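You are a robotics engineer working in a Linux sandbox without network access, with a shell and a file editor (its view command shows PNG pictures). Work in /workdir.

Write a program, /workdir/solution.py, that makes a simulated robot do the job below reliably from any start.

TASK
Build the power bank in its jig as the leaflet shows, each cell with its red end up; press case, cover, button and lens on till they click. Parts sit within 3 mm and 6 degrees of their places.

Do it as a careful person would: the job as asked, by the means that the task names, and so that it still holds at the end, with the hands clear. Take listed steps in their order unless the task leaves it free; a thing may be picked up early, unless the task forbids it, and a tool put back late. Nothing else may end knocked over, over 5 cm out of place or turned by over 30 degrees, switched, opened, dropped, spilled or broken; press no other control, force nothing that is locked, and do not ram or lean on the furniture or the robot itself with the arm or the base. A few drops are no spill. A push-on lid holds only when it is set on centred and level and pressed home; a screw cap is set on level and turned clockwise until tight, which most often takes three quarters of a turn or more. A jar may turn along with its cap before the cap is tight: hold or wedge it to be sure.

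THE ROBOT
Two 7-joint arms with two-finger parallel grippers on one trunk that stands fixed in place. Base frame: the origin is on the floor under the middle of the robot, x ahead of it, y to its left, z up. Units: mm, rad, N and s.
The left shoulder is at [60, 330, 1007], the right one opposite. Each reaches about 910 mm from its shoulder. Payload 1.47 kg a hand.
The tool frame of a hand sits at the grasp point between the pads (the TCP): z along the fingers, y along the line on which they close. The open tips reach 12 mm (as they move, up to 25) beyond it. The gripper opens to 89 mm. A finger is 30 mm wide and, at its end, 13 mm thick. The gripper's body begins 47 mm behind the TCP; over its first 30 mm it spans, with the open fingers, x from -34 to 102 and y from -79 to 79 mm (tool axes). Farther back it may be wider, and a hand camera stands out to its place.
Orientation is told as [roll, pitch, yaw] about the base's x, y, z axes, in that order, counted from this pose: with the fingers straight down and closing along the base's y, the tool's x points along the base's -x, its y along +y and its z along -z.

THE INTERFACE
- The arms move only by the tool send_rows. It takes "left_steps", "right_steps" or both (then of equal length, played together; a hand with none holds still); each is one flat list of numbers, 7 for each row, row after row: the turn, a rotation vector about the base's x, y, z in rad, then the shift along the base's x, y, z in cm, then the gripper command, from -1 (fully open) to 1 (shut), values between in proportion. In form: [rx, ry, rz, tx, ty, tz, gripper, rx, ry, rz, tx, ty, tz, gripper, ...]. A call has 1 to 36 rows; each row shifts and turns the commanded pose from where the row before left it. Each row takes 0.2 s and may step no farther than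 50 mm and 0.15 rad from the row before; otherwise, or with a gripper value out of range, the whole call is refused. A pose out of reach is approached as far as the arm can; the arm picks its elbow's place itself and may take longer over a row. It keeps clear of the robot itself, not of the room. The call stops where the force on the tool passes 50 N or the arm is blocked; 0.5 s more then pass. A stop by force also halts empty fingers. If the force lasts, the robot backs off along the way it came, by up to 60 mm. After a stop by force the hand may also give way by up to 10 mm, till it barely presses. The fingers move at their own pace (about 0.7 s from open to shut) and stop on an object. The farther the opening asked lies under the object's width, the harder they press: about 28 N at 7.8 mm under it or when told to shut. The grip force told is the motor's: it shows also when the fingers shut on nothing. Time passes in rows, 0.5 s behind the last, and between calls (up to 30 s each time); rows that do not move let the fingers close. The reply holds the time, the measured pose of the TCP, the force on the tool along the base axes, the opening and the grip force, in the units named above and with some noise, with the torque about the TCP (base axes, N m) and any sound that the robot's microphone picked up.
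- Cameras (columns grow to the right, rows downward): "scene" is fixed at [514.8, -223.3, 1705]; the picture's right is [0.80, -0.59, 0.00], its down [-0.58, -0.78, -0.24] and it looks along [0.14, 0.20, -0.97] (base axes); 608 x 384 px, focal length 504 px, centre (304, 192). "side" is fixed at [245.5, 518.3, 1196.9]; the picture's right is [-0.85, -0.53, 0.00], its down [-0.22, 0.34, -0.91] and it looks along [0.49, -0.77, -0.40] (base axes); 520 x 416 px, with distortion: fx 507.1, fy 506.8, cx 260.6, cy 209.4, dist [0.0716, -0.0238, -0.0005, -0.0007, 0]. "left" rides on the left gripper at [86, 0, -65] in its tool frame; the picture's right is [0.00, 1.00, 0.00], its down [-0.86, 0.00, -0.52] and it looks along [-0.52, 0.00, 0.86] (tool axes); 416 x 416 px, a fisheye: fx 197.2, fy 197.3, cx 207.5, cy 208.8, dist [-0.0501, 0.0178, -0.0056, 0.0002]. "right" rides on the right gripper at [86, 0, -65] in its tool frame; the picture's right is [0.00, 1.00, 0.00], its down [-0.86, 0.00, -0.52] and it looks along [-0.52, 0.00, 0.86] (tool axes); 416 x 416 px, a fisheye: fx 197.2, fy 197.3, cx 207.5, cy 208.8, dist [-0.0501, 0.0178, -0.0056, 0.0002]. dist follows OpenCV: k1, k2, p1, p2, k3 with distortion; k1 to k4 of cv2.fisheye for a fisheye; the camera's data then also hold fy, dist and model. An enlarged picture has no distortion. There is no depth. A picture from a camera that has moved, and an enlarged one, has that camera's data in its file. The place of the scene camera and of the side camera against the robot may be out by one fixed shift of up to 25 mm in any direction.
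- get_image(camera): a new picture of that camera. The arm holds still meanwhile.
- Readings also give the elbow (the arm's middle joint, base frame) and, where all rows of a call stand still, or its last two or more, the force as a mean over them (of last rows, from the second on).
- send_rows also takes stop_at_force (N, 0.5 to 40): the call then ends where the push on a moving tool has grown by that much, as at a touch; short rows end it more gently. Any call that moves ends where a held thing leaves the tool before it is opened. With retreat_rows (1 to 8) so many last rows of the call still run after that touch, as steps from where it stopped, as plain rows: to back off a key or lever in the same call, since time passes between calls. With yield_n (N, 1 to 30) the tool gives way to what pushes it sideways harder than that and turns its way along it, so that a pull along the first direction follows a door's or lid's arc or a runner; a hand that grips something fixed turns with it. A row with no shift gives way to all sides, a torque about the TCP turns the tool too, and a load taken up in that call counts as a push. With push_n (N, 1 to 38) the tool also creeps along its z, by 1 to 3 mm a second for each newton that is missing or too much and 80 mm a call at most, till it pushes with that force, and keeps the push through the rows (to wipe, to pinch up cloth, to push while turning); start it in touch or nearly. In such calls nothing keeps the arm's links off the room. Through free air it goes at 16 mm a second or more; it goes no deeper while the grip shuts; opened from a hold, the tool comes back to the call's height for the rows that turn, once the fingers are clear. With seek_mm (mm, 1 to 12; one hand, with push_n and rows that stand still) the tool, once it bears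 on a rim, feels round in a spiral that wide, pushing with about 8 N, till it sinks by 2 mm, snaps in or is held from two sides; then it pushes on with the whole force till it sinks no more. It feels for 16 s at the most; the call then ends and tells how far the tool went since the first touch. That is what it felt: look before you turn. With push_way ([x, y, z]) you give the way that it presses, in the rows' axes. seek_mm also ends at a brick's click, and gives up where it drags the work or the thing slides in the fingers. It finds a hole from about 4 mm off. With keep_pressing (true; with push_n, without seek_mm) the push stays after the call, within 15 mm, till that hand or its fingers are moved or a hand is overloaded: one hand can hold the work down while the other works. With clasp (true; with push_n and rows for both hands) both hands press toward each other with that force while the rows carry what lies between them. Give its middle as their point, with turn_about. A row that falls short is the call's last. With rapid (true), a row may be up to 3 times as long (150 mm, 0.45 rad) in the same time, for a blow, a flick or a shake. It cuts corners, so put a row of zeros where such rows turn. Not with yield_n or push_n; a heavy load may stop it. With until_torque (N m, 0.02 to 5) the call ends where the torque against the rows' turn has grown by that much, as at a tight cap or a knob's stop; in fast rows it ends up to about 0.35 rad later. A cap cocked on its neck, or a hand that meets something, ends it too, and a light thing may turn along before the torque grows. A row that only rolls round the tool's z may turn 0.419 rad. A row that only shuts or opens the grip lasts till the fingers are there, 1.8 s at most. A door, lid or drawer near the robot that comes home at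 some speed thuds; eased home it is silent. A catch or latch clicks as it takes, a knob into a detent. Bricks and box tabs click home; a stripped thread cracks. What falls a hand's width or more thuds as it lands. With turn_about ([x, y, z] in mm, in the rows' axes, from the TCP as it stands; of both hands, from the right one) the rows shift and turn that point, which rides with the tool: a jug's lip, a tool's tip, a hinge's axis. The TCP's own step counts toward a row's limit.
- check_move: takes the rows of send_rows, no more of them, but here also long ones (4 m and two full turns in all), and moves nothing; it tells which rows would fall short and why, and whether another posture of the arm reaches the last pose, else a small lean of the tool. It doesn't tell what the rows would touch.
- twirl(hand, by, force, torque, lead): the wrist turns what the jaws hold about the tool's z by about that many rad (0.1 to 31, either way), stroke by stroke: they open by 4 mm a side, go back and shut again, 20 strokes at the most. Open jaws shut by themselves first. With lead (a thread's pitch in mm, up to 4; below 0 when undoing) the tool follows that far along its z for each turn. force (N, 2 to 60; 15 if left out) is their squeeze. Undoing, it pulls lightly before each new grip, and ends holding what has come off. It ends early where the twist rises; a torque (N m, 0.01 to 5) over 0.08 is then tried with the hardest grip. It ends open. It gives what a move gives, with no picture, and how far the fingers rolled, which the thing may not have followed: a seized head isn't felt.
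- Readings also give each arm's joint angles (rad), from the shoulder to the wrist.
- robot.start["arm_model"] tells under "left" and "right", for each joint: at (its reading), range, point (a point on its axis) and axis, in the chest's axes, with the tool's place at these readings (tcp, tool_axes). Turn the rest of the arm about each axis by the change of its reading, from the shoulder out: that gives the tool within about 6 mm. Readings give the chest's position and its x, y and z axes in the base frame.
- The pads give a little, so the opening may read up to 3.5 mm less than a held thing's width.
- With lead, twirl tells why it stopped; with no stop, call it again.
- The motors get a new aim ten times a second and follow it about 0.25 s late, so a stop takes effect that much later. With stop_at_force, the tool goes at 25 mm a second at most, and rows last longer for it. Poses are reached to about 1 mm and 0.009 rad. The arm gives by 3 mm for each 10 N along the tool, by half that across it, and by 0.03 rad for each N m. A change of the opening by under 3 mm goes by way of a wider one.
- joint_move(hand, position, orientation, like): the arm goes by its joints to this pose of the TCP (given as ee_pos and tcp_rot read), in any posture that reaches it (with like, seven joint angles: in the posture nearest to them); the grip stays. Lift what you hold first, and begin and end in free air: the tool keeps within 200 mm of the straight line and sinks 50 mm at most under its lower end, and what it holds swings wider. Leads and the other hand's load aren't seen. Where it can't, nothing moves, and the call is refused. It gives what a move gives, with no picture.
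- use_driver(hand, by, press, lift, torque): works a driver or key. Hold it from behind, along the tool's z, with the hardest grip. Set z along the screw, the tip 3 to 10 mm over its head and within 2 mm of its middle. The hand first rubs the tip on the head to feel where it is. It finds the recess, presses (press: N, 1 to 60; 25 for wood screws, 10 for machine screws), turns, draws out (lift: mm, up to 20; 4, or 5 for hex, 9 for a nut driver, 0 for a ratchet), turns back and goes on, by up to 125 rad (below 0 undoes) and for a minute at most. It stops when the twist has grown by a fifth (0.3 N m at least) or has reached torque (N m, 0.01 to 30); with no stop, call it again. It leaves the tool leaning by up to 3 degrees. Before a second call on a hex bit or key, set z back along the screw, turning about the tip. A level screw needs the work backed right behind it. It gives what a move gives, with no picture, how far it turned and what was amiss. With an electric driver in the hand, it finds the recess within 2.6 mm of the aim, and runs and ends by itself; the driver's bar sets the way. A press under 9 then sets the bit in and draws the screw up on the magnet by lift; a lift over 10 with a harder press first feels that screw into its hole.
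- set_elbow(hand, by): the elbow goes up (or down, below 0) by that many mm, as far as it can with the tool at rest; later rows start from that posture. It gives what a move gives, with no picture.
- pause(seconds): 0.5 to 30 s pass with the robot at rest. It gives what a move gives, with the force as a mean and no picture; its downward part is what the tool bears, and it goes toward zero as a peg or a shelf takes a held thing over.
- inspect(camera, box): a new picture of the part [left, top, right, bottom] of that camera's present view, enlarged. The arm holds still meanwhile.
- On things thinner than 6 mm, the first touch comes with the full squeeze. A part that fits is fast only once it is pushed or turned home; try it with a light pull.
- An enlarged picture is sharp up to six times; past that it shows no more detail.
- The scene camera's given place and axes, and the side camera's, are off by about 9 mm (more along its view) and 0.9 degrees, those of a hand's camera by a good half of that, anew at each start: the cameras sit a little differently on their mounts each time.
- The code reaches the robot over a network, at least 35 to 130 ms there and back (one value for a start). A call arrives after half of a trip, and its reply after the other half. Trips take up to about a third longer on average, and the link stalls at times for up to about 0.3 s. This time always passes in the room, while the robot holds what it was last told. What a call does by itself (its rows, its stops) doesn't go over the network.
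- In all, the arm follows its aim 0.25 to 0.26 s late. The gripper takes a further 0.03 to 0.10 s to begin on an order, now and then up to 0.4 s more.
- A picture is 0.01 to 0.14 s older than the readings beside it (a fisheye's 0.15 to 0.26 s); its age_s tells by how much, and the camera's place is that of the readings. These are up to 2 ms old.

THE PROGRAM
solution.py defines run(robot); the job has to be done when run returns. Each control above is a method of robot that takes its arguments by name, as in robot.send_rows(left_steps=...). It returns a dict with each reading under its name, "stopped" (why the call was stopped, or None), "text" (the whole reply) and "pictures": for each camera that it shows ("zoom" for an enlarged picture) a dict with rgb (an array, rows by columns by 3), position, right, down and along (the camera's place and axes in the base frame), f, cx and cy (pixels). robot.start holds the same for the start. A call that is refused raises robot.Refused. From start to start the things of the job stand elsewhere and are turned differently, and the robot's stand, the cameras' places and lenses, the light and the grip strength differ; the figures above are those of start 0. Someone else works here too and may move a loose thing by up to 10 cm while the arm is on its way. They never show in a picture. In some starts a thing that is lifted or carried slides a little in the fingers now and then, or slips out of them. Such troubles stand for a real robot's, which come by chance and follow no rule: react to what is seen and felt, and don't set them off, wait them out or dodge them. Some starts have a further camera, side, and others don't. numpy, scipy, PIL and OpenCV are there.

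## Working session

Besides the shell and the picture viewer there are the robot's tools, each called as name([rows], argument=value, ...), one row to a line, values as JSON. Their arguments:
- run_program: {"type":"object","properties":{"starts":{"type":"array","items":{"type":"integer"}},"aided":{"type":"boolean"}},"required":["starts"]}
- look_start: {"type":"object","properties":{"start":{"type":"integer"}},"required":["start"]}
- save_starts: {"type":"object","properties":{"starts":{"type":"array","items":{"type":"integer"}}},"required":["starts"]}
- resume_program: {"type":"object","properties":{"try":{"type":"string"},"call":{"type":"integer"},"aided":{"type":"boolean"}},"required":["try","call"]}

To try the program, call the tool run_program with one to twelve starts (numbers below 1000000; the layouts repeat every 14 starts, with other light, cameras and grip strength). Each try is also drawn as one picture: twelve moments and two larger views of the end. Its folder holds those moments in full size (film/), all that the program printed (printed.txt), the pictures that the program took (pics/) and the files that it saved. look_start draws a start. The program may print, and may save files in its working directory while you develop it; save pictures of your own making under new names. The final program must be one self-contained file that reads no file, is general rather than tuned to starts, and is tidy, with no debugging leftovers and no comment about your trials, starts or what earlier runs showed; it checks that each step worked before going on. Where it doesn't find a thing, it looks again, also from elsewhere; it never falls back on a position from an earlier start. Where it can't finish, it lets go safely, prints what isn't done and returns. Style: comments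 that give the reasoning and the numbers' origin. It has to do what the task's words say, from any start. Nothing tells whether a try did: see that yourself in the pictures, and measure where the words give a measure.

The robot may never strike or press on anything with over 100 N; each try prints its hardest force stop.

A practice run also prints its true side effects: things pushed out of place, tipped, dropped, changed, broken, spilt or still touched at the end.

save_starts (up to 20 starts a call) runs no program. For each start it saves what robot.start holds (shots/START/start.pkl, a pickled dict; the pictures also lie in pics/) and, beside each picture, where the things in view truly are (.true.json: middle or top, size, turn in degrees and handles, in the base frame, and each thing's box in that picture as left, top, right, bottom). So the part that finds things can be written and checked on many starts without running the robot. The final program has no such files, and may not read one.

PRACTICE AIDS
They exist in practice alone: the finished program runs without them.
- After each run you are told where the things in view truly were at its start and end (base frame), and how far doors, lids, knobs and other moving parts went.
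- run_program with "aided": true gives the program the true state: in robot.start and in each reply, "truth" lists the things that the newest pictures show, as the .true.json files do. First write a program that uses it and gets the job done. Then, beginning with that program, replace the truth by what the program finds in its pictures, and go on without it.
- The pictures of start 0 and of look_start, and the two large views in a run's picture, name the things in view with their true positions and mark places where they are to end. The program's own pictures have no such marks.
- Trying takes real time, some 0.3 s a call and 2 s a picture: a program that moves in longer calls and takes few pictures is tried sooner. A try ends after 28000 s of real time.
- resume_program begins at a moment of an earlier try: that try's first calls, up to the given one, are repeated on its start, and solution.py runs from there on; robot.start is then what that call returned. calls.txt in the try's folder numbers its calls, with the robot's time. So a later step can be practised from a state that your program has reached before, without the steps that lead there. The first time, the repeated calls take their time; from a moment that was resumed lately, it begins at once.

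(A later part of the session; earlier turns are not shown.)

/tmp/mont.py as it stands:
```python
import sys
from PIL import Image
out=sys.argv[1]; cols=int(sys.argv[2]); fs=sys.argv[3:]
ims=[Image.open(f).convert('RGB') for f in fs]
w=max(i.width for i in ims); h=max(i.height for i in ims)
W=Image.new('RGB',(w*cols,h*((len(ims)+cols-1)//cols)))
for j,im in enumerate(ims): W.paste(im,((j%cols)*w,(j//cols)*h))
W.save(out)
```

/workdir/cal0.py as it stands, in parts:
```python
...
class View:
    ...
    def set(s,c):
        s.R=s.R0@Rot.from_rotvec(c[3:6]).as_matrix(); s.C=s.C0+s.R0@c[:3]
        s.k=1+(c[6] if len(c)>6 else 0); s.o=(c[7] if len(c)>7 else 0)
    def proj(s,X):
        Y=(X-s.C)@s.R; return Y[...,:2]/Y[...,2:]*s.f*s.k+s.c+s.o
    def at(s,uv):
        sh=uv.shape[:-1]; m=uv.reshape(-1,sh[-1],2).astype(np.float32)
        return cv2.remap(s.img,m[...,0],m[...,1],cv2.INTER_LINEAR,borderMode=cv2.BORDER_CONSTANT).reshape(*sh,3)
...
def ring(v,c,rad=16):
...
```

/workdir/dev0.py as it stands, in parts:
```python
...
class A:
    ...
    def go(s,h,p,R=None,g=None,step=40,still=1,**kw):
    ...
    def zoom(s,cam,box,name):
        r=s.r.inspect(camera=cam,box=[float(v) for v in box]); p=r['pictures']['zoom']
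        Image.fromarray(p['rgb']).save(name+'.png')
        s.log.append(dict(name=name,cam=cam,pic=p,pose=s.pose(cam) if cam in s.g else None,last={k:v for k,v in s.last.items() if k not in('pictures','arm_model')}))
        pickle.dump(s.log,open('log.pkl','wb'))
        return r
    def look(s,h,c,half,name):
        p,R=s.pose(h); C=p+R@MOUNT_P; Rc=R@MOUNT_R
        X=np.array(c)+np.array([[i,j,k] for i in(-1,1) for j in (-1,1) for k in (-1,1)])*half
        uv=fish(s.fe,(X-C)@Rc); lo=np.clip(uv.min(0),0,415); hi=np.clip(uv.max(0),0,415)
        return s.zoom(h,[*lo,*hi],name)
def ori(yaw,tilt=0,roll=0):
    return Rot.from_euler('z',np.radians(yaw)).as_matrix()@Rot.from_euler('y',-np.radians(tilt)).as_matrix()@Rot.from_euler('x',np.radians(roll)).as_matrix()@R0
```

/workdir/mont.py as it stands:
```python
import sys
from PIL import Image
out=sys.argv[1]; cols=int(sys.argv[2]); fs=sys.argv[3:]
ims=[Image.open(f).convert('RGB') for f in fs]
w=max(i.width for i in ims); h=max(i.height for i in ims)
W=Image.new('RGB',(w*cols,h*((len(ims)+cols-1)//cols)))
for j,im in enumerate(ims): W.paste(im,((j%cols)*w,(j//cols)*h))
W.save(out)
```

```bash
cd /workdir; cat dev0.py > solution.py; cat >> solution.py <<'EOF'
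def run(robot):
    a=A(robot)
    C=[687,-134,806]; H=[34,85,1]
    def two(h,nm):
        a.look(h,C,H,'a'+nm); a.last=robot.pause(seconds=1.0); a.look(h,C,H,'b'+nm)
    i=0
    for p,o in [([660,-135,900],(0,0)),([680,-135,960],(0,0)),([700,-135,880],(0,20)),([690,-135,900],(0,-8)),([685,-150,900],(-45,0)),([685,-170,900],(-90,0)),([685,-170,900],(-90,0,15)),([660,-150,900],(-135,0)),([640,-135,900],(-180,0)),([640,-135,920],(-180,-20)),([660,-100,900],(-225,0)),([670,-100,900],(-270,0))]:
        a.go('right',p,ori(*o)); two('right',f'rc{i}'); i+=1
    a.go('right',[640,-135,880],ori(-180))
    for i in range(10):
        a.go('right',[640+(i%3)*0.5,-135+i*0.4,880],ori(-180),still=3); a.look('right',C,H,f'small{i}')
    a.go('right',[500,-300,950],ori(-90))
    i=0
    for p,o in [([620,0,900],(0,0)),([620,-50,930],(-25,0)),([620,-20,900],(90,0)),([600,-30,900],(150,0)),([620,-60,900],(150,-20)),([620,-20,900],(90,-20)),([600,-90,900],(180,-20)),([600,-90,960],(180,-20)),([640,-90,880],(180,-30))]:
        a.go('left',p,ori(*o)); two('left',f'lc{i}'); i+=1
EOF
cat > cal1.py <<'EOF'
import sys
from cal0 import *
L=pickle.load(open(sys.argv[1]+'/log.pkl','rb'))
cells=np.array([(707, -58), (710, -108), (712, -157), (715, -207), (659, -60), (662, -110), (665, -160), (667, -210)],float)
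cells=np.c_[cells,np.full(8,806.)]
out={}
for pre in (('arc',),('brc',),('brc','small'),('alc',),('blc',)):
    Vs=[View(l['pic']) for l in L if l['name'].startswith(pre)]
    X=cells.copy(); c=np.zeros(6)
    for it in range(2):
        obs=[]
        for i,v in enumerate(Vs):
            for j in range(8):
                r=ring(v,X[j])
                if r and r[2]<0.15: obs.append((i,j,v.proj(r[0]),r[1]))
        def res(x,nc):
            for v in Vs: v.set(x[:nc])
            P=x[nc:].reshape(8,3)
            return np.concatenate([(Vs[i].proj(P[j])-uv)*np.linalg.norm(P[j]-Vs[i].C)/Vs[i].f for i,j,uv,_ in obs])
        for nc in ((8,7,6) if it else (6,)):
            s=least_squares(res,np.r_[np.zeros(nc),X.ravel()],args=(nc,),x_scale='jac')
            e=res(s.x,nc).reshape(-1,2)
            if it: print(pre,len(obs),'nc',nc,'rms mm %.3f'%e.std(),s.x[:3],s.x[3:nc]*1000,'mean',s.x[nc:].reshape(8,3).mean(0))
        c=s.x[:6]; X=s.x[6:].reshape(8,3)
    ii=np.array([o[0] for o in obs])
    print(np.round(np.array([e[ii==i].mean(0) if (ii==i).any() else [9,9] for i in range(len(Vs))]).T,2))
    print(np.linalg.norm(X[0]-X[3]),np.linalg.norm(X[4]-X[7]),np.linalg.norm(X[:4]-X[4:],axis=1))
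    out[pre[0]]=c
pickle.dump(out,open('cal_s0.pkl','wb'))
EOF
```

```text
(no output)
```

run_program(starts=[0])

```text
start 0: the program ran to its end; ended at 105 s after 106 calls; force stops 0; side effects: none; picture: runs/006_start0/film.png
truly, at the start (base frame, mm): blue contact plate middle [573.0, 61.0, 745.0], turned -84.0 degrees; grey cell spacer middle [593.0, -289.0, 748.0], turned -92.0 degrees; round cell middle [707.0, -58.0, 773.0], turned -87.0 degrees; round cell middle [710.0, -108.0, 773.0], turned -87.0 degrees; round cell middle [712.0, -157.0, 773.0], turned -87.0 degrees; round cell middle [715.0, -207.0, 773.0], turned -87.0 degrees; round cell middle [659.0, -60.0, 773.0], turned -87.0 degrees; round cell middle [662.0, -110.0, 773.0], turned -87.0 degrees; round cell middle [665.0, -160.0, 773.0], turned -87.0 degrees; round cell middle [667.0, -210.0, 773.0], turned -87.0 degrees; black cell spacer middle [672.0, 61.0, 747.0], turned -107.0 degrees; red contact plate middle [663.0, -306.0, 745.0], turned -85.0 degrees; insulating plate middle [743.0, 60.0, 745.0], turned -90.0 degrees; power board middle [825.0, 23.0, 742.0], turned -112.0 degrees; orange case middle [738.0, -300.0, 774.0], turned -94.0 degrees; top cover middle [777.0, -152.0, 740.0], turned -95.0 degrees
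truly, at the end (base frame, mm): blue contact plate middle [573.0, 61.0, 745.0], turned -84.0 degrees; grey cell spacer middle [593.0, -289.0, 748.0], turned -92.0 degrees; round cell middle [707.0, -58.0, 773.0], turned -87.0 degrees; round cell middle [710.0, -108.0, 773.0], turned -87.0 degrees; round cell middle [712.0, -157.0, 773.0], turned -87.0 degrees; round cell middle [715.0, -207.0, 773.0], turned -87.0 degrees; round cell middle [659.0, -60.0, 773.0], turned -87.0 degrees; round cell middle [662.0, -110.0, 773.0], turned -87.0 degrees; round cell middle [665.0, -160.0, 773.0], turned -87.0 degrees; round cell middle [667.0, -210.0, 773.0], turned -87.0 degrees; black cell spacer middle [672.0, 61.0, 747.0], turned -107.0 degrees; red contact plate middle [663.0, -306.0, 745.0], turned -85.0 degrees; insulating plate middle [743.0, 60.0, 745.0], turned -90.0 degrees; power board middle [825.0, 23.0, 742.0], turned -112.0 degrees; orange case middle [738.0, -300.0, 774.0], turned -94.0 degrees; top cover middle [777.0, -152.0, 740.0], turned -95.0 degrees
2, 0.3] w 88.9 stop None t 54.9
right at [ 640.1 -133.3  878.3] err [-0.4  0.1 -1.7] 0.005 q [2.697, -0.927, -1.981, 1.478, -0.867, 1.3, 0.799] F [-0.3, -0.3, 0.1] w 88.9 stop None t 56.5
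right at [ 640.5 -132.8  878.6] err [-0.5  0.2 -1.4] 0.005 q [2.7, -0.927, -1.981, 1.477, -0.867, 1.302, 0.799] F [-0.4, -0.6, -0.4] w 88.9 stop None t 58.1
right at [ 639.8 -132.3  878.6] err [-0.2  0.3 -1.4] 0.005 q [2.698, -0.927, -1.981, 1.478, -0.867, 1.302, 0.801] F [-1.1, 0.8, 0.3] w 88.9 stop None t 59.6
right at [ 640.5 -131.5  878.6] err [ 0.   0.7 -1.4] 0.005 q [2.702, -0.929, -1.981, 1.475, -0.867, 1.302, 0.801] F [-0.1, -0.1, 0.8] w 88.9 stop None t 61.2
right at [ 641.3 -132.1  877.7] err [ 0.3 -0.3 -2.3] 0.005 q [2.704, -0.93, -1.983, 1.473, -0.869, 1.302, 0.799] F [0.4, -0.5, 0.3] w 88.9 stop None t 62.8
right at [ 640.6 -131.6  877.6] err [ 0.6 -0.2 -2.4] 0.005 q [2.702, -0.929, -1.983, 1.477, -0.867, 1.3, 0.801] F [-0.2, -0.4, 0.1] w 88.9 stop None t 64.4
right at [ 499.6 -299.7  948.9] err [-0.4  0.3 -1.1] 0.005 q [1.765, -0.977, -1.304, 2.103, -0.932, 1.471, -0.796] F [0.6, -0.1, 0.5] w 88.9 stop None t 67.8
left at [6.194e+02 9.000e-01 9.014e+02] err [-0.6  0.9  1.4] 0.002 q [0.613, 0.688, -0.122, 1.26, 0.084, 1.199, -2.655] F [-0.1, 0.4, 0.4] w 88.7 stop None t 70.3
left at [620.1 -49.2 930.5] err [0.1 0.8 0.5] 0.003 q [0.606, 0.813, -0.021, 0.96, 0.016, 1.367, -2.991] F [0.2, -0.4, 0.2] w 88.7 stop None t 73.9
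left at [620.  -19.4 899.4] err [ 0.   0.6 -0.6] 0.003 q [0.803, 0.77, -0.4, 1.176, 0.291, 1.248, -1.155] F [-0.9, -0.2, 0.0] w 88.7 stop None t 79.8
left at [599.9 -29.  900.6] err [-0.1  1.   0.6] 0.005 q [0.967, 0.757, -0.593, 1.26, 0.422, 1.241, -0.152] F [-0.1, 0.1, 0.6] w 88.7 stop None t 84.2
left at [620.2 -58.4 900.3] err [0.2 1.6 0.3] 0.003 q [1.091, 0.637, -0.599, 1.581, 0.471, 0.707, -0.188] F [0.0, 0.2, -0.5] w 88.7 stop None t 87.5
left at [619.  -19.6 899.8] err [-1.   0.4 -0.2] 0.003 q [0.668, 0.609, -0.267, 1.466, 0.564, 0.995, -1.401] F [-1.2, 0.3, -1.1] w 88.7 stop None t 91.9
left at [599.7 -89.6 899.5] err [-0.3  0.4 -0.5] 0.004 q [1.311, 0.777, -0.813, 1.477, 0.414, 0.829, 0.499] F [0.3, 0.0, -0.2] w 88.7 stop None t 97.0
left at [599.  -88.4 960.3] err [-1.   1.6  0.3] 0.004 q [1.311, 0.709, -0.841, 1.398, 0.358, 0.958, 0.515] F [0.6, -0.5, -0.4] w 88.7 stop None t 100.2
left at [638.6 -89.7 882.1] err [-1.4  0.3  2.1] 0.005 q [1.311, 0.867, -0.831, 1.497, 0.408, 0.604, 0.517] F [-0.8, 0.4, 0.6] w 88.7 stop None t 103.6
```

```bash
cd /workdir; python3 cal1.py runs/006_start0
```

```text
('arc',) 96 nc 8 rms mm 0.395 [ 3.405 -1.693 -4.432] [   1.515    0.746  -12.551   -1.009 -580.706] mean [ 687.438 -133.827  804.204]
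('arc',) 96 nc 7 rms mm 0.396 [ 3.683 -1.501 -4.508] [  1.38    0.663 -11.993  -0.163] mean [ 687.457 -133.834  804.046]
('arc',) 96 nc 6 rms mm 0.396 [ 3.682 -1.503 -4.525] [  1.379   0.664 -12.003] mean [ 687.457 -133.834  804.046]
[[ 0.91 -0.3   0.49 -0.38 -0.37  0.09 -0.26 -0.36  0.38  0.35 -0.15 -0.41]
 [ 0.01  0.06  0.42 -0.09 -0.18  0.5  -0.29 -0.34 -0.17  0.13  0.31 -0.37]]
149.78058263663036 149.63951835995488 [47.925 47.881 47.883 47.93 ]
('brc',) 95 nc 8 rms mm 0.090 [ 3.315 -1.559 -5.9  ] [  -2.41    -0.858    0.927    0.958 -160.644] mean [ 687.342 -133.915  805.253]
('brc',) 95 nc 7 rms mm 0.090 [ 3.391 -1.507 -5.922] [-2.454 -0.879  1.07   1.193] mean [ 687.347 -133.917  805.21 ]
('brc',) 95 nc 6 rms mm 0.091 [ 3.394 -1.496 -5.792] [-2.449 -0.895  1.144] mean [ 687.35  -133.919  805.218]
[[-0.14  0.08  0.08  0.09 -0.02  0.05 -0.03  0.04 -0.03 -0.02  0.08 -0.17]
 [ 0.01  0.02  0.02 -0.08 -0.17  0.15  0.03 -0.05  0.03 -0.01 -0.    0.04]]
149.91317068111482 149.87763414628324 [47.954 47.959 47.957 47.971]
('brc', 'small') 175 nc 8 rms mm 0.121 [ 3.188 -1.499 -5.761] [  -1.829   -0.526    0.036    0.546 -302.388] mean [ 687.343 -133.926  805.303]
('brc', 'small') 175 nc 7 rms mm 0.122 [ 3.331 -1.414 -5.774] [-1.976 -0.567  0.309  0.863] mean [ 687.353 -133.932  805.224]
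('brc', 'small') 175 nc 6 rms mm 0.122 [ 3.332 -1.401 -5.689] [-1.95  -0.574  0.356] mean [ 687.354 -133.933  805.228]
[[-0.18  0.08  0.11  0.07 -0.01  0.1   0.    0.11  0.04  0.    0.14 -0.15  0.22 -0.15 -0.14  0.07 -0.04  0.02 -0.09 -0.02 -0.13 -0.02]
 [ 0.04  0.04 -0.01 -0.08 -0.16  0.15 -0.01 -0.05 -0.01 -0.02 -0.06 -0.01  0.31  0.19  0.21  0.04 -0.14 -0.14 -0.   -0.05 -0.19 -0.05]]
149.8514940378749 149.812529510276 [47.912 47.905 47.923 47.949]
('alc',) 67 nc 8 rms mm 0.282 [ 2.105  2.118 -3.114] [ -6.594   6.474   6.318   8.189 562.165] mean [ 686.306 -134.576  804.115]
('alc',) 67 nc 7 rms mm 0.285 [ 1.689  1.798 -3.256] [-6.942  7.134  5.513  7.968] mean [ 686.351 -134.509  804.31 ]
('alc',) 67 nc 6 rms mm 0.324 [ 1.601  2.396 -2.852] [-4.876  8.021  5.938] mean [ 686.441 -134.786  804.714]
[[ 0.55 -0.03 -0.23  0.06 -0.05  0.01 -0.27 -0.05  0.09]
 [-0.31  0.5  -0.13 -0.05  0.31 -0.33 -0.29  0.56 -0.09]]
150.22245711336458 150.05110999557698 [47.876 48.248 47.961 48.093]
('blc',) 68 nc 8 rms mm 0.100 [ 2.326  3.165 -3.309] [  -3.215    5.315    1.167    0.241 -100.18 ] mean [ 686.46  -134.237  805.47 ]
('blc',) 68 nc 7 rms mm 0.100 [ 2.402  3.221 -3.283] [-3.156  5.188  1.324  0.287] mean [ 686.451 -134.249  805.433]
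('blc',) 68 nc 6 rms mm 0.100 [ 2.398  3.242 -3.268] [-3.082  5.225  1.341] mean [ 686.455 -134.259  805.446]
[[ 0.03  0.11  0.07 -0.03  0.12 -0.22  0.08 -0.03 -0.04]
 [-0.07 -0.01  0.04  0.02 -0.   -0.08 -0.1   0.16  0.06]]
149.9679327582899 149.9337379200907 [47.925 47.951 47.943 47.967]
```

```bash
cd /workdir
cat dev0.py > solution.py; cat >> solution.py <<'EOF'
def run(robot):
    a=A(robot)
    S=robot.start['pictures']['side']
    def side(X,half,name):
        Y=np.array(X)-S['position']; z=Y@S['along']; u=Y@S['right']/z*S['f']+S['cx']; v=Y@S['down']/z*S['f']+S['cy']; r=half/z*S['f']
        a.last=robot.pause(seconds=0.5)
        a.zoom('side',[u-r,v-r*.8,u+r,v+r*.8],name)
    P=np.array([417,248,1057.])
    def tilt(yaw): return Rot.from_rotvec(np.radians(-24)*np.array(S['right'])).as_matrix()@ori(yaw)
    a.go('left',P,tilt(122),g=0.05); side(P,55,'g0')
    a.go('left',P,tilt(32),g=0.05); side(P,55,'g1')
    a.go('left',P,tilt(122),g=1,still=4); side(P,55,'g2')
    a.go('left',[420,248,1000],ori(0))
    h='right'
    def touch(o,g,xy=(556,-18),z0=772):
        R=ori(*o); t=R[:,2]*25
        p=np.array([xy[0]-t[0],xy[1]-t[1],z0])
        a.go(h,p+[0,0,10],R,g=g,still=3); a.go(h,p)
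        r=a.go(h,p-[0,0,22],step=0.7,still=0,stop_at_force=3)
        z1=r[h+'_ee_pos'][2]; f1=r[h+'_force']
        a.last=r=robot.pause(seconds=0.6)
        print('TOUCH',o,g,'w',r[h+'_opening'],'z',z1,f1,r[h+'_ee_pos'][2],r[h+'_force'],r[h+'_tcp_rot'],r[h+'_ft_torque'])
        a.go(h,p+[0,0,10])
    a.go(h,[556,-18,860],ori(0),g=1)
    for o in [(0,0,0),(0,0,0),(0,5,0),(0,10,0),(0,20,0),(0,-15,0),(0,0,5),(0,0,10),(0,0,20),(0,0,-15)]: touch(o,1)
    touch((0,0,0),0.6); touch((0,0,0),0.03)
    a.go(h,[556,-18,860],ori(0))
    a.go(h,[585,-127,860],ori(0),g=1)
    for nm,xy,z in [('floor',(585,-127),778),('rim',(585-32,-127),790)]:
        a.go(h,[*xy,800]); a.go(h,[*xy,z])
        r=a.go(h,[*xy,z-22],step=0.7,still=0,stop_at_force=3); print('TOUCH',nm,r['text'])
        a.go(h,[*xy,800])
    a.go(h,[585,-127,860],ori(0),g=-1)
EOF
```

```text
(no output)
```

run_program(starts=[0])

```text
start 0: the program ran to its end; ended at 139 s after 82 calls; force stops 0; side effects: none; picture: runs/007_start0/film.png
truly, at the start (base frame, mm): blue contact plate middle [573.0, 61.0, 745.0], turned -84.0 degrees; grey cell spacer middle [593.0, -289.0, 748.0], turned -92.0 degrees; round cell middle [707.0, -58.0, 773.0], turned -87.0 degrees; round cell middle [710.0, -108.0, 773.0], turned -87.0 degrees; round cell middle [712.0, -157.0, 773.0], turned -87.0 degrees; round cell middle [715.0, -207.0, 773.0], turned -87.0 degrees; round cell middle [659.0, -60.0, 773.0], turned -87.0 degrees; round cell middle [662.0, -110.0, 773.0], turned -87.0 degrees; round cell middle [665.0, -160.0, 773.0], turned -87.0 degrees; round cell middle [667.0, -210.0, 773.0], turned -87.0 degrees; black cell spacer middle [672.0, 61.0, 747.0], turned -107.0 degrees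; red contact plate middle [663.0, -306.0, 745.0], turned -85.0 degrees; insulating plate middle [743.0, 60.0, 745.0], turned -90.0 degrees; power board middle [825.0, 23.0, 742.0], turned -112.0 degrees; orange case middle [738.0, -300.0, 774.0], turned -94.0 degrees; top cover middle [777.0, -152.0, 740.0], turned -95.0 degrees
truly, at the end (base frame, mm): blue contact plate middle [574.0, 61.0, 745.0], turned -85.0 degrees; grey cell spacer middle [593.0, -289.0, 748.0], turned -92.0 degrees; round cell middle [707.0, -58.0, 773.0], turned -87.0 degrees; round cell middle [710.0, -108.0, 773.0], turned -87.0 degrees; round cell middle [712.0, -157.0, 773.0], turned -87.0 degrees; round cell middle [715.0, -207.0, 773.0], turned -87.0 degrees; round cell middle [659.0, -60.0, 773.0], turned -87.0 degrees; round cell middle [662.0, -110.0, 773.0], turned -87.0 degrees; round cell middle [665.0, -160.0, 773.0], turned -87.0 degrees; round cell middle [667.0, -210.0, 773.0], turned -87.0 degrees; black cell spacer middle [672.0, 61.0, 747.0], turned -107.0 degrees; red contact plate middle [663.0, -306.0, 745.0], turned -85.0 degrees; insulating plate middle [743.0, 60.0, 745.0], turned -90.0 degrees; power board middle [825.0, 23.0, 742.0], turned -112.0 degrees; orange case middle [738.0, -300.0, 774.0], turned -94.0 degrees; top cover middle [777.0, -152.0, 740.0], turned -95.0 degrees
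0.01]
right_opening: 0.0
right_finger_force: 22.1
right_joint angles: [0.182, 0.579, 0.206, 1.848, -0.169, 0.731, -2.66]
right_elbow: [258.7, -283.2, 1224.4]
right joints allow a turn about the tool's z of: [6.283, -0.873]
chest position: [0.0, -0.0, 1006.9]
chest axes: [[1.0, 0.0, 0.0], [0.0, 1.0, 0.0], [0.0, 0.0, 1.0]]
stopped in row 9 (right hand): the force on the tool changed by as much as was asked; the commanded pose now lies on the row's line, as far along as the tool got
right at [ 585.6 -126.6  800.1] err [0.6 0.4 0.1] 0.002 q [0.171, 0.531, 0.22, 1.838, -0.157, 0.789, -2.669] F [-0.3, -1.1, 0.5] w 0.0 stop None t 131.1
right at [ 553.2 -127.2  799.3] err [ 0.2 -0.2 -0.7] 0.002 q [0.169, 0.449, 0.236, 1.976, -0.154, 0.733, -2.646] F [-0.2, -0.5, -0.1] w 0.0 stop None t 132.0
right at [ 552.4 -126.9  790.5] err [-0.6  0.1  0.5] 0.002 q [0.171, 0.464, 0.234, 1.981, -0.161, 0.712, -2.641] F [-1.5, -0.5, 0.0] w 0.0 stop None t 132.9
right at [ 553.1 -127.1  781.3] err [ 0.1 -0.1 13.3] 0.000 q [0.173, 0.485, 0.23, 1.979, -0.168, 0.695, -2.635] F [0.2, -0.6, 1.1] w 0.0 stop stopped in row 18 (right hand): the force on the tool changed by as much as was asked; the commanded pose now lies on the row's line, as far along as the tool got t 137.1
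TOUCH rim time: 137.1
left_ee_pos: [421.3, 248.4, 999.6]
left_tcp_rot: [0.002, 0.002, 0.0]
left_force: [-0.6, -0.8, 0.0]
left_ft_torque: [0.03, -0.02, -0.01]
left_opening: 0.1
left_finger_force: 20.5
left_joint angles: [0.653, -0.384, -0.377, 2.297, -0.148, 1.21, -2.787]
left_elbow: [23.2, 381.1, 1296.2]
right_ee_pos: [553.1, -127.1, 781.3]
right_tcp_rot: [0.0, 0.0, 0.0]
right_force: [0.2, -0.6, 1.1]
right_ft_torque: [-0.05, 0.0, 0.04]
right_opening: 0.0
right_finger_force: 21.8
right_joint angles: [0.173, 0.485, 0.23, 1.979, -0.168, 0.695, -2.635]
right_elbow: [235.1, -287.1, 1243.8]
right joints allow a turn about the tool's z of: [6.283, -0.873]
chest position: [0.0, -0.0, 1006.9]
chest axes: [[1.0, 0.0, 0.0], [0.0, 1.0, 0.0], [0.0, 0.0, 1.0]]
stopped in row 18 (right hand): the force on the tool changed by as much as was asked; the commanded pose now lies on the row's line, as far along as the tool got
right at [ 553.1 -126.7  799.9] err [ 0.1  0.3 -0.1] 0.002 q [0.164, 0.449, 0.243, 1.976, -0.155, 0.735, -2.644] F [-0.8, -1.1, -0.6] w 0.0 stop None t 138.0
right at [ 585.7 -126.4  859.1] err [ 0.7  0.6 -0.9] 0.004 q [0.143, 0.435, 0.257, 1.801, -0.134, 0.918, -2.683] F [0.1, 0.3, 0.0] w 88.6 stop None t 139.2
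```

```bash
cd /workdir/runs/007_start0; grep -A8 "TOUCH floor" printed.txt | head -3;  grep -B1 TOUCH printed.txt | cut -c1-260 | grep -v "^--" | sed 's/q \[[^]]*\]//' | tail -22; python3 /tmp/mont.py /tmp/a.png 3 g0.png g1.png g2.png
```

```text
TOUCH floor time: 130.1
left_ee_pos: [421.3, 248.4, 999.6]
left_tcp_rot: [0.002, 0.002, 0.0]
right at [551.8 -18.4 763.5] err [ 0.1 -0.4 13.5] 0.003  F [0.1, 0.2, 0.3] w 0.4 stop stopped in row 17 (right hand): the force on the tool changed by as much as was asked; the commanded pose now lies on the 
TOUCH (0, 10, 0) 1 w 0.4 z 763.5 [0.1, 0.2, 0.3] 763.5 [-0.2, 0.6, 0.2] [0.0, -0.175, -0.003] [0.01, 0.02, 0.01]
right at [547.5 -17.4 765. ] err [ 0.1  0.6 15. ] 0.006  F [-0.1, -0.1, 0.0] w 0.4 stop stopped in row 12 (right hand): the force on the tool changed by as much as was asked; the commanded pose now lies on th
TOUCH (0, 20, 0) 1 w 0.4 z 765.0 [-0.1, -0.1, 0.0] 765.0 [0.4, -0.6, 0.1] [-0.005, -0.345, 0.003] [-0.01, -0.01, 0.01]
right at [562.2 -17.9 764.2] err [-0.3  0.1 14.2] 0.004  F [-0.6, 0.2, 0.6] w 0.4 stop stopped in row 13 (right hand): the force on the tool changed by as much as was asked; the commanded pose now lies on th
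TOUCH (0, -15, 0) 1 w 0.4 z 764.2 [-0.6, 0.2, 0.6] 764.2 [0.3, -0.5, -0.2] [0.003, 0.26, 0.003] [0.0, 0.02, -0.02]
right at [556.8 -20.4 761.9] err [ 0.8 -0.2 11.9] 0.003  F [-0.4, 0.2, 1.1] w 0.4 stop stopped in row 19 (right hand): the force on the tool changed by as much as was asked; the commanded pose now lies on the
TOUCH (0, 0, 5) 1 w 0.4 z 761.9 [-0.4, 0.2, 1.1] 761.9 [-0.3, -0.2, 0.7] [0.089, -0.002, -0.002] [-0.01, 0.03, 0.02]
right at [555.8 -22.2 762. ] err [-0.2  0.1 12. ] 0.002  F [-0.2, -0.9, -0.3] w 0.4 stop stopped in row 17 (right hand): the force on the tool changed by as much as was asked; the commanded pose now lies on 
TOUCH (0, 0, 10) 1 w 0.4 z 762.0 [-0.2, -0.9, -0.3] 762.0 [-0.1, -0.7, -0.9] [0.174, 0.0, 0.002] [-0.01, 0.03, 0.03]
right at [555.6 -27.  762.5] err [-0.4 -0.4 12.5] 0.008  F [1.3, 0.4, -0.1] w 0.4 stop stopped in row 16 (right hand): the force on the tool changed by as much as was asked; the commanded pose now lies on the
TOUCH (0, 0, 20) 1 w 0.4 z 762.5 [1.3, 0.4, -0.1] 762.5 [0.2, 0.2, 0.3] [0.353, 0.002, -0.007] [-0.01, 0.01, 0.04]
right at [555.8 -11.3 762.7] err [-0.2  0.2 12.7] 0.008  F [0.0, 0.5, 1.2] w 0.4 stop stopped in row 16 (right hand): the force on the tool changed by as much as was asked; the commanded pose now lies on the 
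TOUCH (0, 0, -15) 1 w 0.4 z 762.7 [0.0, 0.5, 1.2] 762.7 [-0.6, 0.2, 0.1] [-0.263, 0.003, 0.007] [0.02, 0.04, -0.02]
right at [556.2 -17.8 762.4] err [ 0.2  0.2 12.4] 0.004  F [0.5, -0.6, 1.1] w 17.9 stop stopped in row 18 (right hand): the force on the tool changed by as much as was asked; the commanded pose now lies on the
TOUCH (0, 0, 0) 0.6 w 17.9 z 762.4 [0.5, -0.6, 1.1] 762.4 [-0.7, 0.0, -0.6] [-0.004, 0.0, -0.002] [0.04, 0.02, 0.0]
right at [556.6 -17.6 761. ] err [ 0.6  0.4 11. ] 0.005  F [0.6, 0.2, 0.6] w 42.7 stop stopped in row 19 (right hand): the force on the tool changed by as much as was asked; the commanded pose now lies on th
TOUCH (0, 0, 0) 0.03 w 42.7 z 761.0 [0.6, 0.2, 0.6] 761.0 [-0.2, -1.0, 0.6] [0.004, -0.003, -0.004] [-0.01, -0.01, -0.03]
right at [ 584.7 -127.1  773.1] err [-0.3 -0.1 17.1] 0.000  F [0.1, 0.0, 0.2] w 0.0 stop stopped in row 9 (right hand): the force on the tool changed by as much as was asked; the commanded pose now lies on th
TOUCH floor time: 130.1
right at [ 553.1 -127.1  781.3] err [ 0.1 -0.1 13.3] 0.000  F [0.2, -0.6, 1.1] w 0.0 stop stopped in row 18 (right hand): the force on the tool changed by as much as was asked; the commanded pose now lies on 
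TOUCH rim time: 137.1
```

View /tmp/a.png

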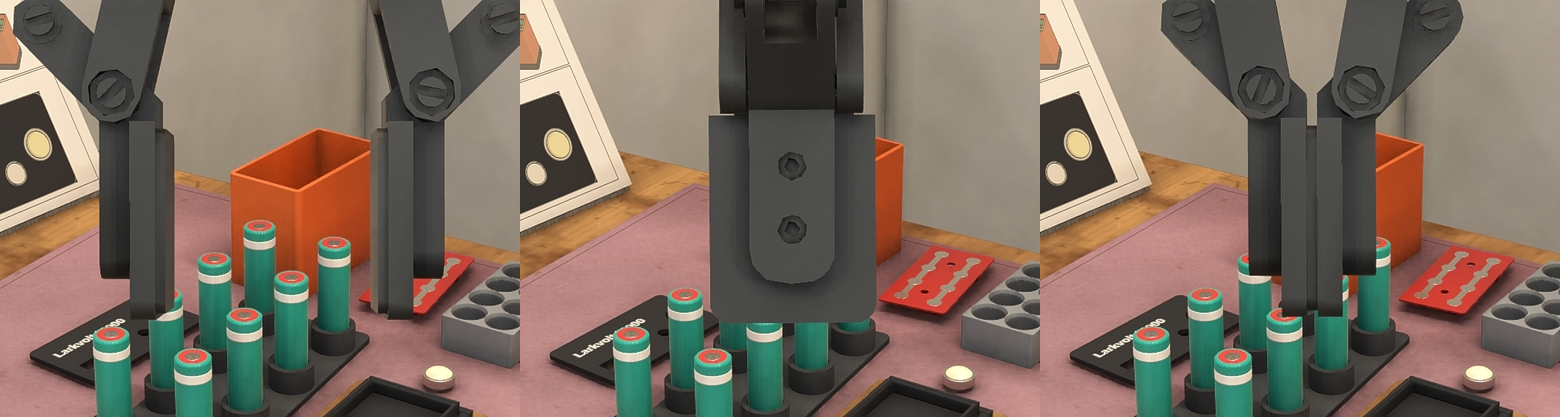

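```bash
cd /workdir
cat > ortho.py <<'EOF'
from cal0 import *
from PIL import Image, ImageDraw
def ortho_part(v,c,yaw,hx,hy,res=0.125):
    gx,gy=np.meshgrid(np.arange(-hx,hx+1e-6,res),np.arange(hy,-hy-1e-6,-res))
    R=Rot.from_euler('z',yaw,degrees=True).as_matrix()
    X=np.stack([gx,gy,0*gx],-1)@R.T+c
    im=v.at(v.proj(X)); im=255*(im/255)**0.7
    I=Image.fromarray(im.clip(0,255).astype(np.uint8)); d=ImageDraw.Draw(I)
    for x in range(-int(hx//10)*10,int(hx)+1,10):
        for y in range(-int(hy//10)*10,int(hy)+1,10):
            u,w=(x+hx)/res,(hy-y)/res; d.line([u-2,w,u+2,w],fill=(0,255,255)); d.line([u,w-2,u,w+2],fill=(0,255,255))
    return I
if __name__=='__main__':
    L={l['name']:l for l in pickle.load(open('runs/005_start0/log.pkl','rb'))}
    cal=pickle.load(open('cal_s0.pkl','rb')); cal={'right':cal['brc'],'left':cal['blc']}
    V=lambda n: View(L[n]['pic'],cal[L[n]['cam']])
    ims=[ortho_part(V(n),np.array(c),y,50,30) for n,c,y in [('board1',[825,23,739],-112),('cover0',[777,-152,743],-95),('red0',[663,-306,746],-85),('black0',[672,61,749],-107),('grey2',[593,-289,759],-92),('blue0',[573,61,746],-84)]]
    W=Image.new('RGB',(801*2,481*3))
    for j,im in enumerate(ims): W.paste(im,((j%2)*801,(j//2)*481))
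    W.save('/tmp/a.png')
EOF
python3 ortho.py
```

```text
(no output)
```

View /tmp/a.png

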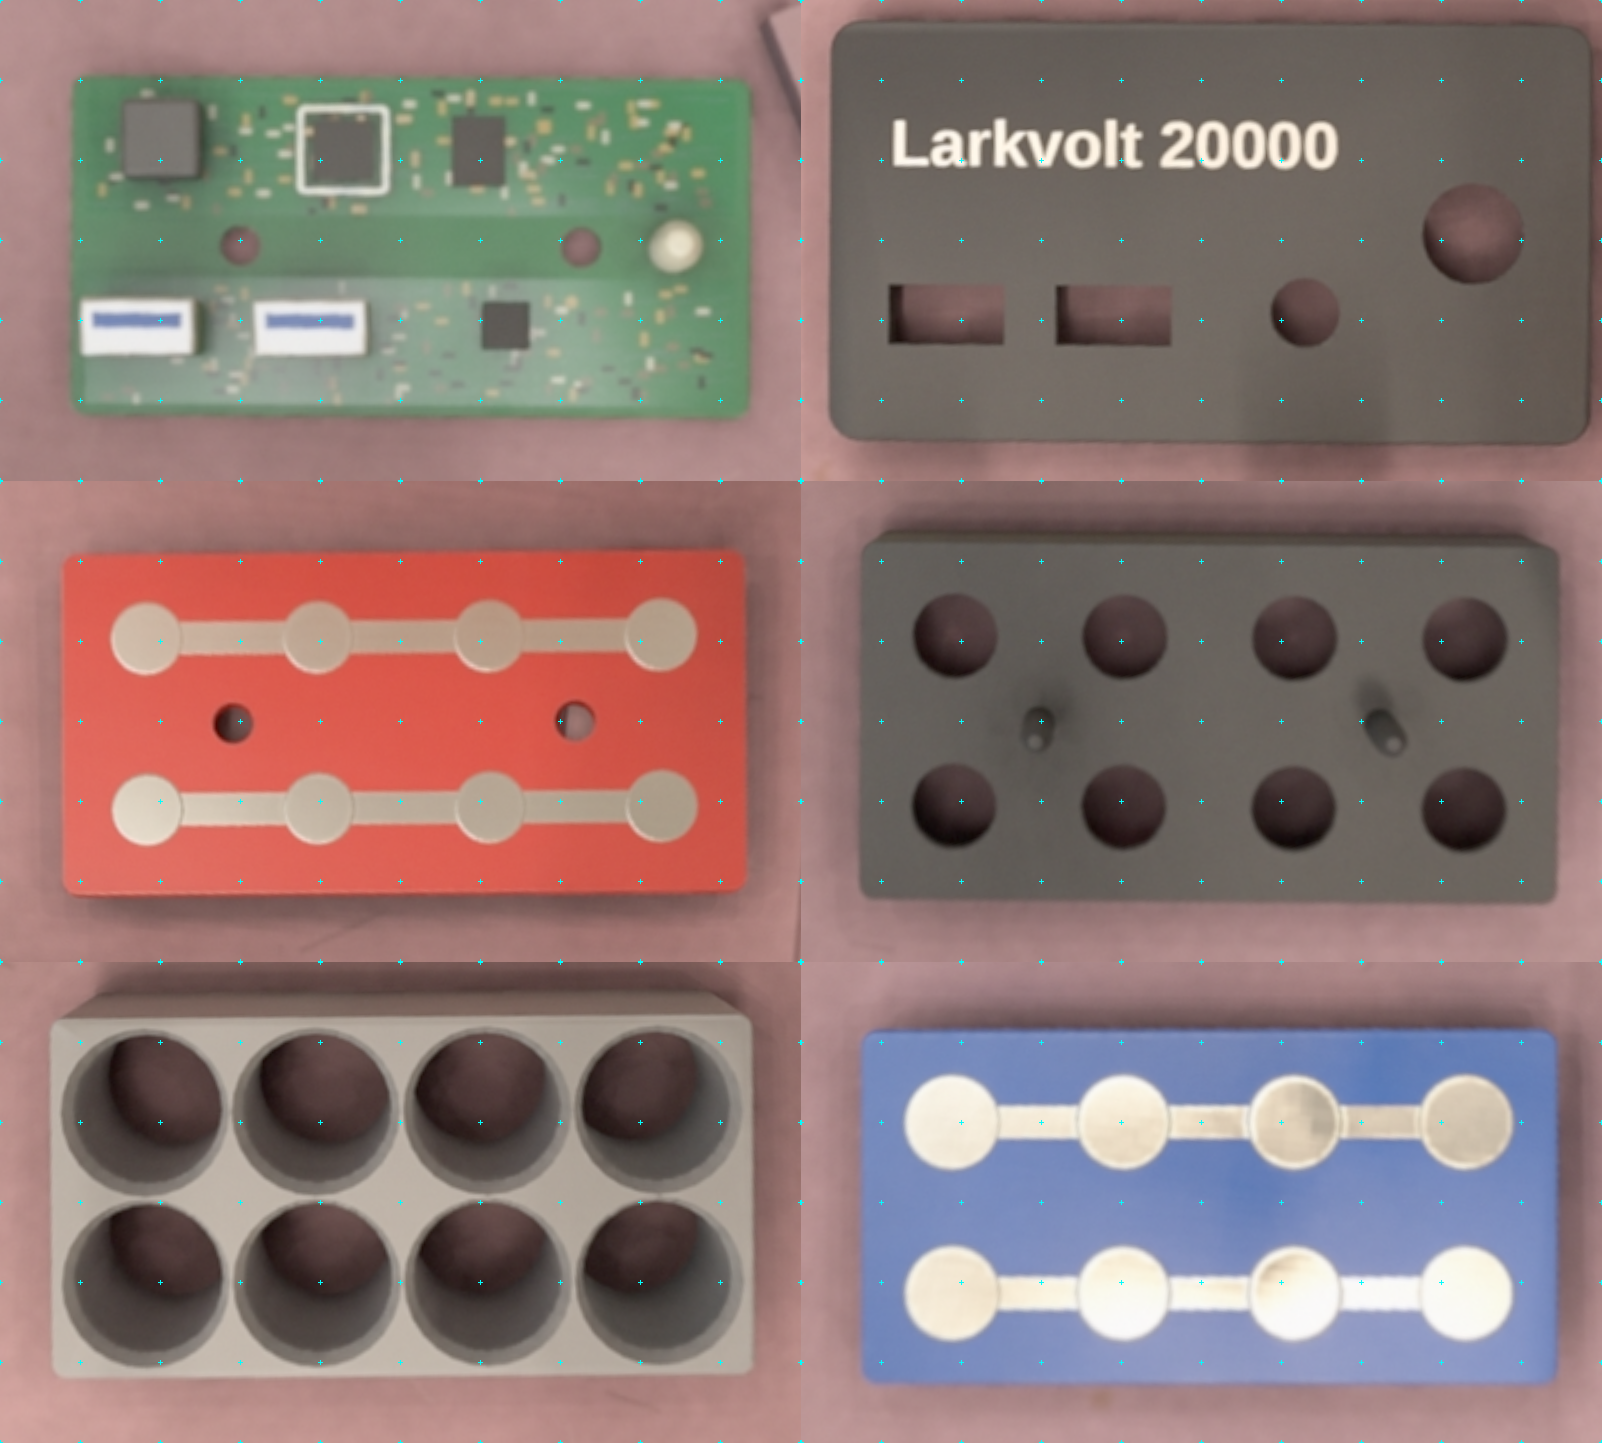

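```bash
cd /workdir
cat dev0.py > solution.py; cat >> solution.py <<'EOF'
def run(robot):
    a=A(robot)
    S=robot.start['pictures']['side']
    def side(X,half,name):
        Y=np.array(X)-S['position']; z=Y@S['along']; u=Y@S['right']/z*S['f']+S['cx']; v=Y@S['down']/z*S['f']+S['cy']; r=half/z*S['f']
        a.last=robot.pause(seconds=0.5)
        a.zoom('side',[u-r,v-r*.8,u+r,v+r*.8],name)
    def look(h,c,half,nm):
        a.last=robot.pause(seconds=0.6); a.look(h,c,half,nm)
    a.go('right',[400,-300,1000],ori(-90))
    P=np.array([520,80,900.])
    def tilt(yaw): return Rot.from_rotvec(np.radians(-24)*np.array(S['right'])).as_matrix()@ori(yaw)
    a.go('left',P,tilt(122),g=-1); side(P+tilt(122)@[0,0,-70],140,'g0')
    a.go('left',P,tilt(32),g=0); side(P+tilt(32)@[30,0,-70],140,'g1')
    a.go('left',P,tilt(122),g=0.6,still=4); side(P+tilt(122)@[0,0,-70],140,'g2')
    h='left'
    a.go(h,[573,61,830],ori(96),g=-0.15); look(h,[573,61,745],[28,50,2],'blue_a')
    a.go(h,[573,61,780]); look(h,[573,61,745],[28,50,2],'blue_b')
    a.go(h,[573,61,767.3],step=4); a.go(h,[573,61,767.3],g=0.2,still=4); print(a.last['left_finger_force'])
    a.go(h,[573,61,830]); look(h,[573,61,808],[28,50,2],'blue_h')
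    side([573,61,812],50,'blue_s')
    a.go(h,[552,-10,830],ori(90)); look(h,[589,-40,742],[12,12,6],'button_l')
    a.go(h,[573,61,830],ori(96))
    a.go(h,[573,61,767.5],step=10); a.go(h,[573,61,767.5],g=-0.15,still=3)
    a.go(h,[573,61,850]); a.go(h,[400,300,1000],g=-1)
    h='right'
    J=[585,-127,748]; JH=[42,66,6]
    i=0
    for p,o in [([585,-150,850],(-90,0)),([510,-127,850],(-180,-20)),([560,-127,840],(-180,-10)),([585,-80,850],(-270,0)),([585,-127,840],(-10,0))]:
        a.go(h,p,ori(*o)); look(h,J,JH,f'rj{i}')
        a.look(h,[585,-207,742],[12,12,6],f'lens{i}'); a.look(h,[589,-40,742],[12,12,6],f'button{i}'); i+=1
    a.go(h,[545,-160,800],ori(-10,15)); look(h,[562,-170,750],[14,14,10],'corner0'); a.look(h,[585,-207,742],[12,12,6],'lens_low')
    a.go(h,[545,-40,850],ori(-10,15)); a.go(h,[545,-40,790],ori(-10,20)); look(h,[589,-40,742],[12,12,6],'button_low')
    a.go(h,[545,-40,850]); a.go(h,[400,-300,1000],ori(-90))
EOF
```

```text
(no output)
```

run_program(starts=[0], aided=true)

```text
start 0: the program ran to its end; ended at 73 s after 66 calls; force stops 0; side effects: none; picture: runs/008_start0/film.png
truly, at the start (base frame, mm): blue contact plate middle [573.0, 61.0, 745.0], turned -84.0 degrees; grey cell spacer middle [593.0, -289.0, 748.0], turned -92.0 degrees; round cell middle [707.0, -58.0, 773.0], turned -87.0 degrees; round cell middle [710.0, -108.0, 773.0], turned -87.0 degrees; round cell middle [712.0, -157.0, 773.0], turned -87.0 degrees; round cell middle [715.0, -207.0, 773.0], turned -87.0 degrees; round cell middle [659.0, -60.0, 773.0], turned -87.0 degrees; round cell middle [662.0, -110.0, 773.0], turned -87.0 degrees; round cell middle [665.0, -160.0, 773.0], turned -87.0 degrees; round cell middle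 [667.0, -210.0, 773.0], turned -87.0 degrees; black cell spacer middle [672.0, 61.0, 747.0], turned -107.0 degrees; red contact plate middle [663.0, -306.0, 745.0], turned -85.0 degrees; insulating plate middle [743.0, 60.0, 745.0], turned -90.0 degrees; power board middle [825.0, 23.0, 742.0], turned -112.0 degrees; orange case middle [738.0, -300.0, 774.0], turned -94.0 degrees; top cover middle [777.0, -152.0, 740.0], turned -95.0 degrees
truly, at the end (base frame, mm): blue contact plate middle [577.0, 61.0, 745.0], turned -83.0 degrees; grey cell spacer middle [593.0, -289.0, 748.0], turned -92.0 degrees; round cell middle [707.0, -58.0, 773.0], turned -87.0 degrees; round cell middle [710.0, -108.0, 773.0], turned -87.0 degrees; round cell middle [712.0, -157.0, 773.0], turned -87.0 degrees; round cell middle [715.0, -207.0, 773.0], turned -87.0 degrees; round cell middle [659.0, -60.0, 773.0], turned -87.0 degrees; round cell middle [662.0, -110.0, 773.0], turned -87.0 degrees; round cell middle [665.0, -160.0, 773.0], turned -87.0 degrees; round cell middle [667.0, -210.0, 773.0], turned -87.0 degrees; black cell spacer middle [672.0, 61.0, 747.0], turned -107.0 degrees; red contact plate middle [663.0, -306.0, 745.0], turned -85.0 degrees; insulating plate middle [743.0, 60.0, 745.0], turned -90.0 degrees; power board middle [825.0, 23.0, 742.0], turned -112.0 degrees; orange case middle [738.0, -300.0, 774.0], turned -94.0 degrees; top cover middle [777.0, -152.0, 740.0], turned -95.0 degrees
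007, 0.871, -0.986] F [-0.2, -0.6, 0.1] w 35.0 stop None t 28.5
left at [550.2  -9.1 828.7] err [-1.8  0.9 -1.3] 0.005 q [0.578, 0.574, 0.033, 1.656, -0.023, 0.916, -0.949] F [0.3, -0.2, 0.3] w 35.0 stop None t 32.6
left at [570.   61.2 829.8] err [-3.   0.2 -0.2] 0.002 q [0.485, 0.506, 0.0, 1.765, -0.002, 0.869, -0.983] F [0.2, -0.2, -0.3] w 35.0 stop None t 35.2
left at [575.7  60.4 770. ] err [ 2.7 -0.6  2.5] 0.002 q [0.506, 0.628, -0.028, 1.759, 0.023, 0.752, -1.0] F [-0.2, 0.4, 2.8] w 35.0 stop None t 37.3
left at [572.9  61.4 766.6] err [-0.1  0.4 -0.9] 0.000 q [0.506, 0.625, -0.028, 1.775, 0.023, 0.738, -1.0] F [-0.5, 0.3, 0.1] w 51.2 stop None t 38.7
left at [572.4  61.5 849.9] err [-0.6  0.5 -0.1] 0.002 q [0.501, 0.482, -0.021, 1.74, 0.01, 0.916, -0.993] F [-0.4, 0.0, -0.5] w 51.2 stop None t 40.0
left at [400.  300.7 997.6] err [ 0.   0.7 -2.4] 0.003 q [0.321, -0.471, -0.201, 2.393, -0.096, 1.211, -1.293] F [0.1, -0.5, 0.7] w 88.6 stop None t 42.5
right at [ 584.3 -152.6  848.9] err [-0.7 -2.6 -1.1] 0.005 q [0.906, 0.503, -0.66, 1.84, 0.375, 0.93, -1.496] F [0.3, 0.4, 0.7] w 88.9 stop None t 44.9
right at [ 510.7 -125.5  850.5] err [0.7 1.5 0.5] 0.010 q [1.758, 0.375, -1.251, 2.389, 0.469, 0.361, 0.171] F [-0.3, -0.5, -0.2] w 88.9 stop None t 49.9
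right at [ 560.8 -124.9  841.1] err [0.8 2.1 1.1] 0.006 q [1.319, 0.511, -0.962, 2.065, 0.55, 0.677, 0.04] F [0.7, 0.3, 0.3] w 88.9 stop None t 53.0
right at [583.9 -80.1 848.3] err [-1.1 -0.1 -1.7] 0.013 q [1.292, 0.85, -1.114, 1.672, 0.813, 1.161, 1.536] F [0.4, 0.4, 0.4] w 88.9 stop None t 58.1
right at [ 584.2 -128.1  838.8] err [-0.8 -1.1 -1.2] 0.006 q [1.353, 1.047, -1.349, 1.74, 1.068, 1.299, 3.06] F [0.3, -1.0, -0.6] w 88.9 stop None t 63.4
right at [ 544.6 -159.4  797.6] err [-0.4  0.6 -2.4] 0.010 q [1.649, 1.068, -1.361, 2.162, 1.3, 0.89, 2.901] F [-0.5, -0.4, 0.3] w 88.9 stop None t 66.5
right at [545.  -70.9 838.1] err [  0.  -30.9 -11.9] 0.004 q [1.737, 1.59, -1.707, 1.988, 1.557, 1.44, 3.063] F [0.7, 1.1, -0.8] w 88.9 stop None t 69.7
right at [544.  -62.7 821.2] err [ -1.  -22.7  31.2] 0.064 q [1.773, 1.517, -1.614, 2.005, 1.534, 1.299, 3.058] F [0.3, 0.0, -0.3] w 88.9 stop None t 70.4
right at [544.1 -60.6 823.7] err [ -0.9 -20.6 -26.3] 0.001 q [1.773, 1.545, -1.635, 2.0, 1.55, 1.33, 3.061] F [0.0, -0.4, 0.6] w 88.9 stop None t 72.6
right at [542.6 -60.7 824. ] err [ 142.6  239.3 -176. ] 1.443 q [1.778, 1.543, -1.635, 2.005, 1.55, 1.328, 3.061] F [-0.4, 0.2, 0.2] w 88.9 stop None t 73.3
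```

```bash
cd /workdir/runs/008_start0; sed 's/q \[[^]]*\]//' printed.txt | sed -n 5,12p | cut -c1-150; python3 /tmp/mont.py /tmp/a.png 3 g0.png g1.png g2.png blue_s.png blue_h.png corner0.png lens_low.png button_low.png rj2.png; python3 -c "
import pickle
L=pickle.load(open('log.pkl','rb'))
print({t['name'] for l in L for t in l['last'].get('truth',[])})
"; ls pics | grep true | head -3
```

```text
left at [572.   61.8 829.4] err [-1.   0.8 -0.6] 0.003  F [-0.3, -0.6, 0.0] w 51.4 stop None t 19.9
left at [572.4  60.8 780.2] err [-0.6 -0.2  0.2] 0.003  F [0.8, 0.8, 0.5] w 51.4 stop None t 22.4
left at [571.8  61.1 766.9] err [-1.2  0.1 -0.4] 0.003  F [-0.2, 0.4, -0.4] w 51.4 stop None t 25.4
left at [572.5  60.2 769.6] err [-0.5 -0.8  2.3] 0.007  F [-1.1, -0.1, 4.4] w 35.0 stop None t 27.3
0.6
left at [571.7  62.4 830.8] err [-1.3  1.4  0.8] 0.004  F [-0.2, -0.6, 0.1] w 35.0 stop None t 28.5
left at [550.2  -9.1 828.7] err [-1.8  0.9 -1.3] 0.005  F [0.3, -0.2, 0.3] w 35.0 stop None t 32.6
left at [570.   61.2 829.8] err [-3.   0.2 -0.2] 0.002  F [0.2, -0.2, -0.3] w 35.0 stop None t 35.2
{'insulating plate', 'round cell', 'red contact plate', 'black cell spacer', 'orange case', 'blue contact plate', 'top cover', 'power board', 'grey cell spacer'}
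```

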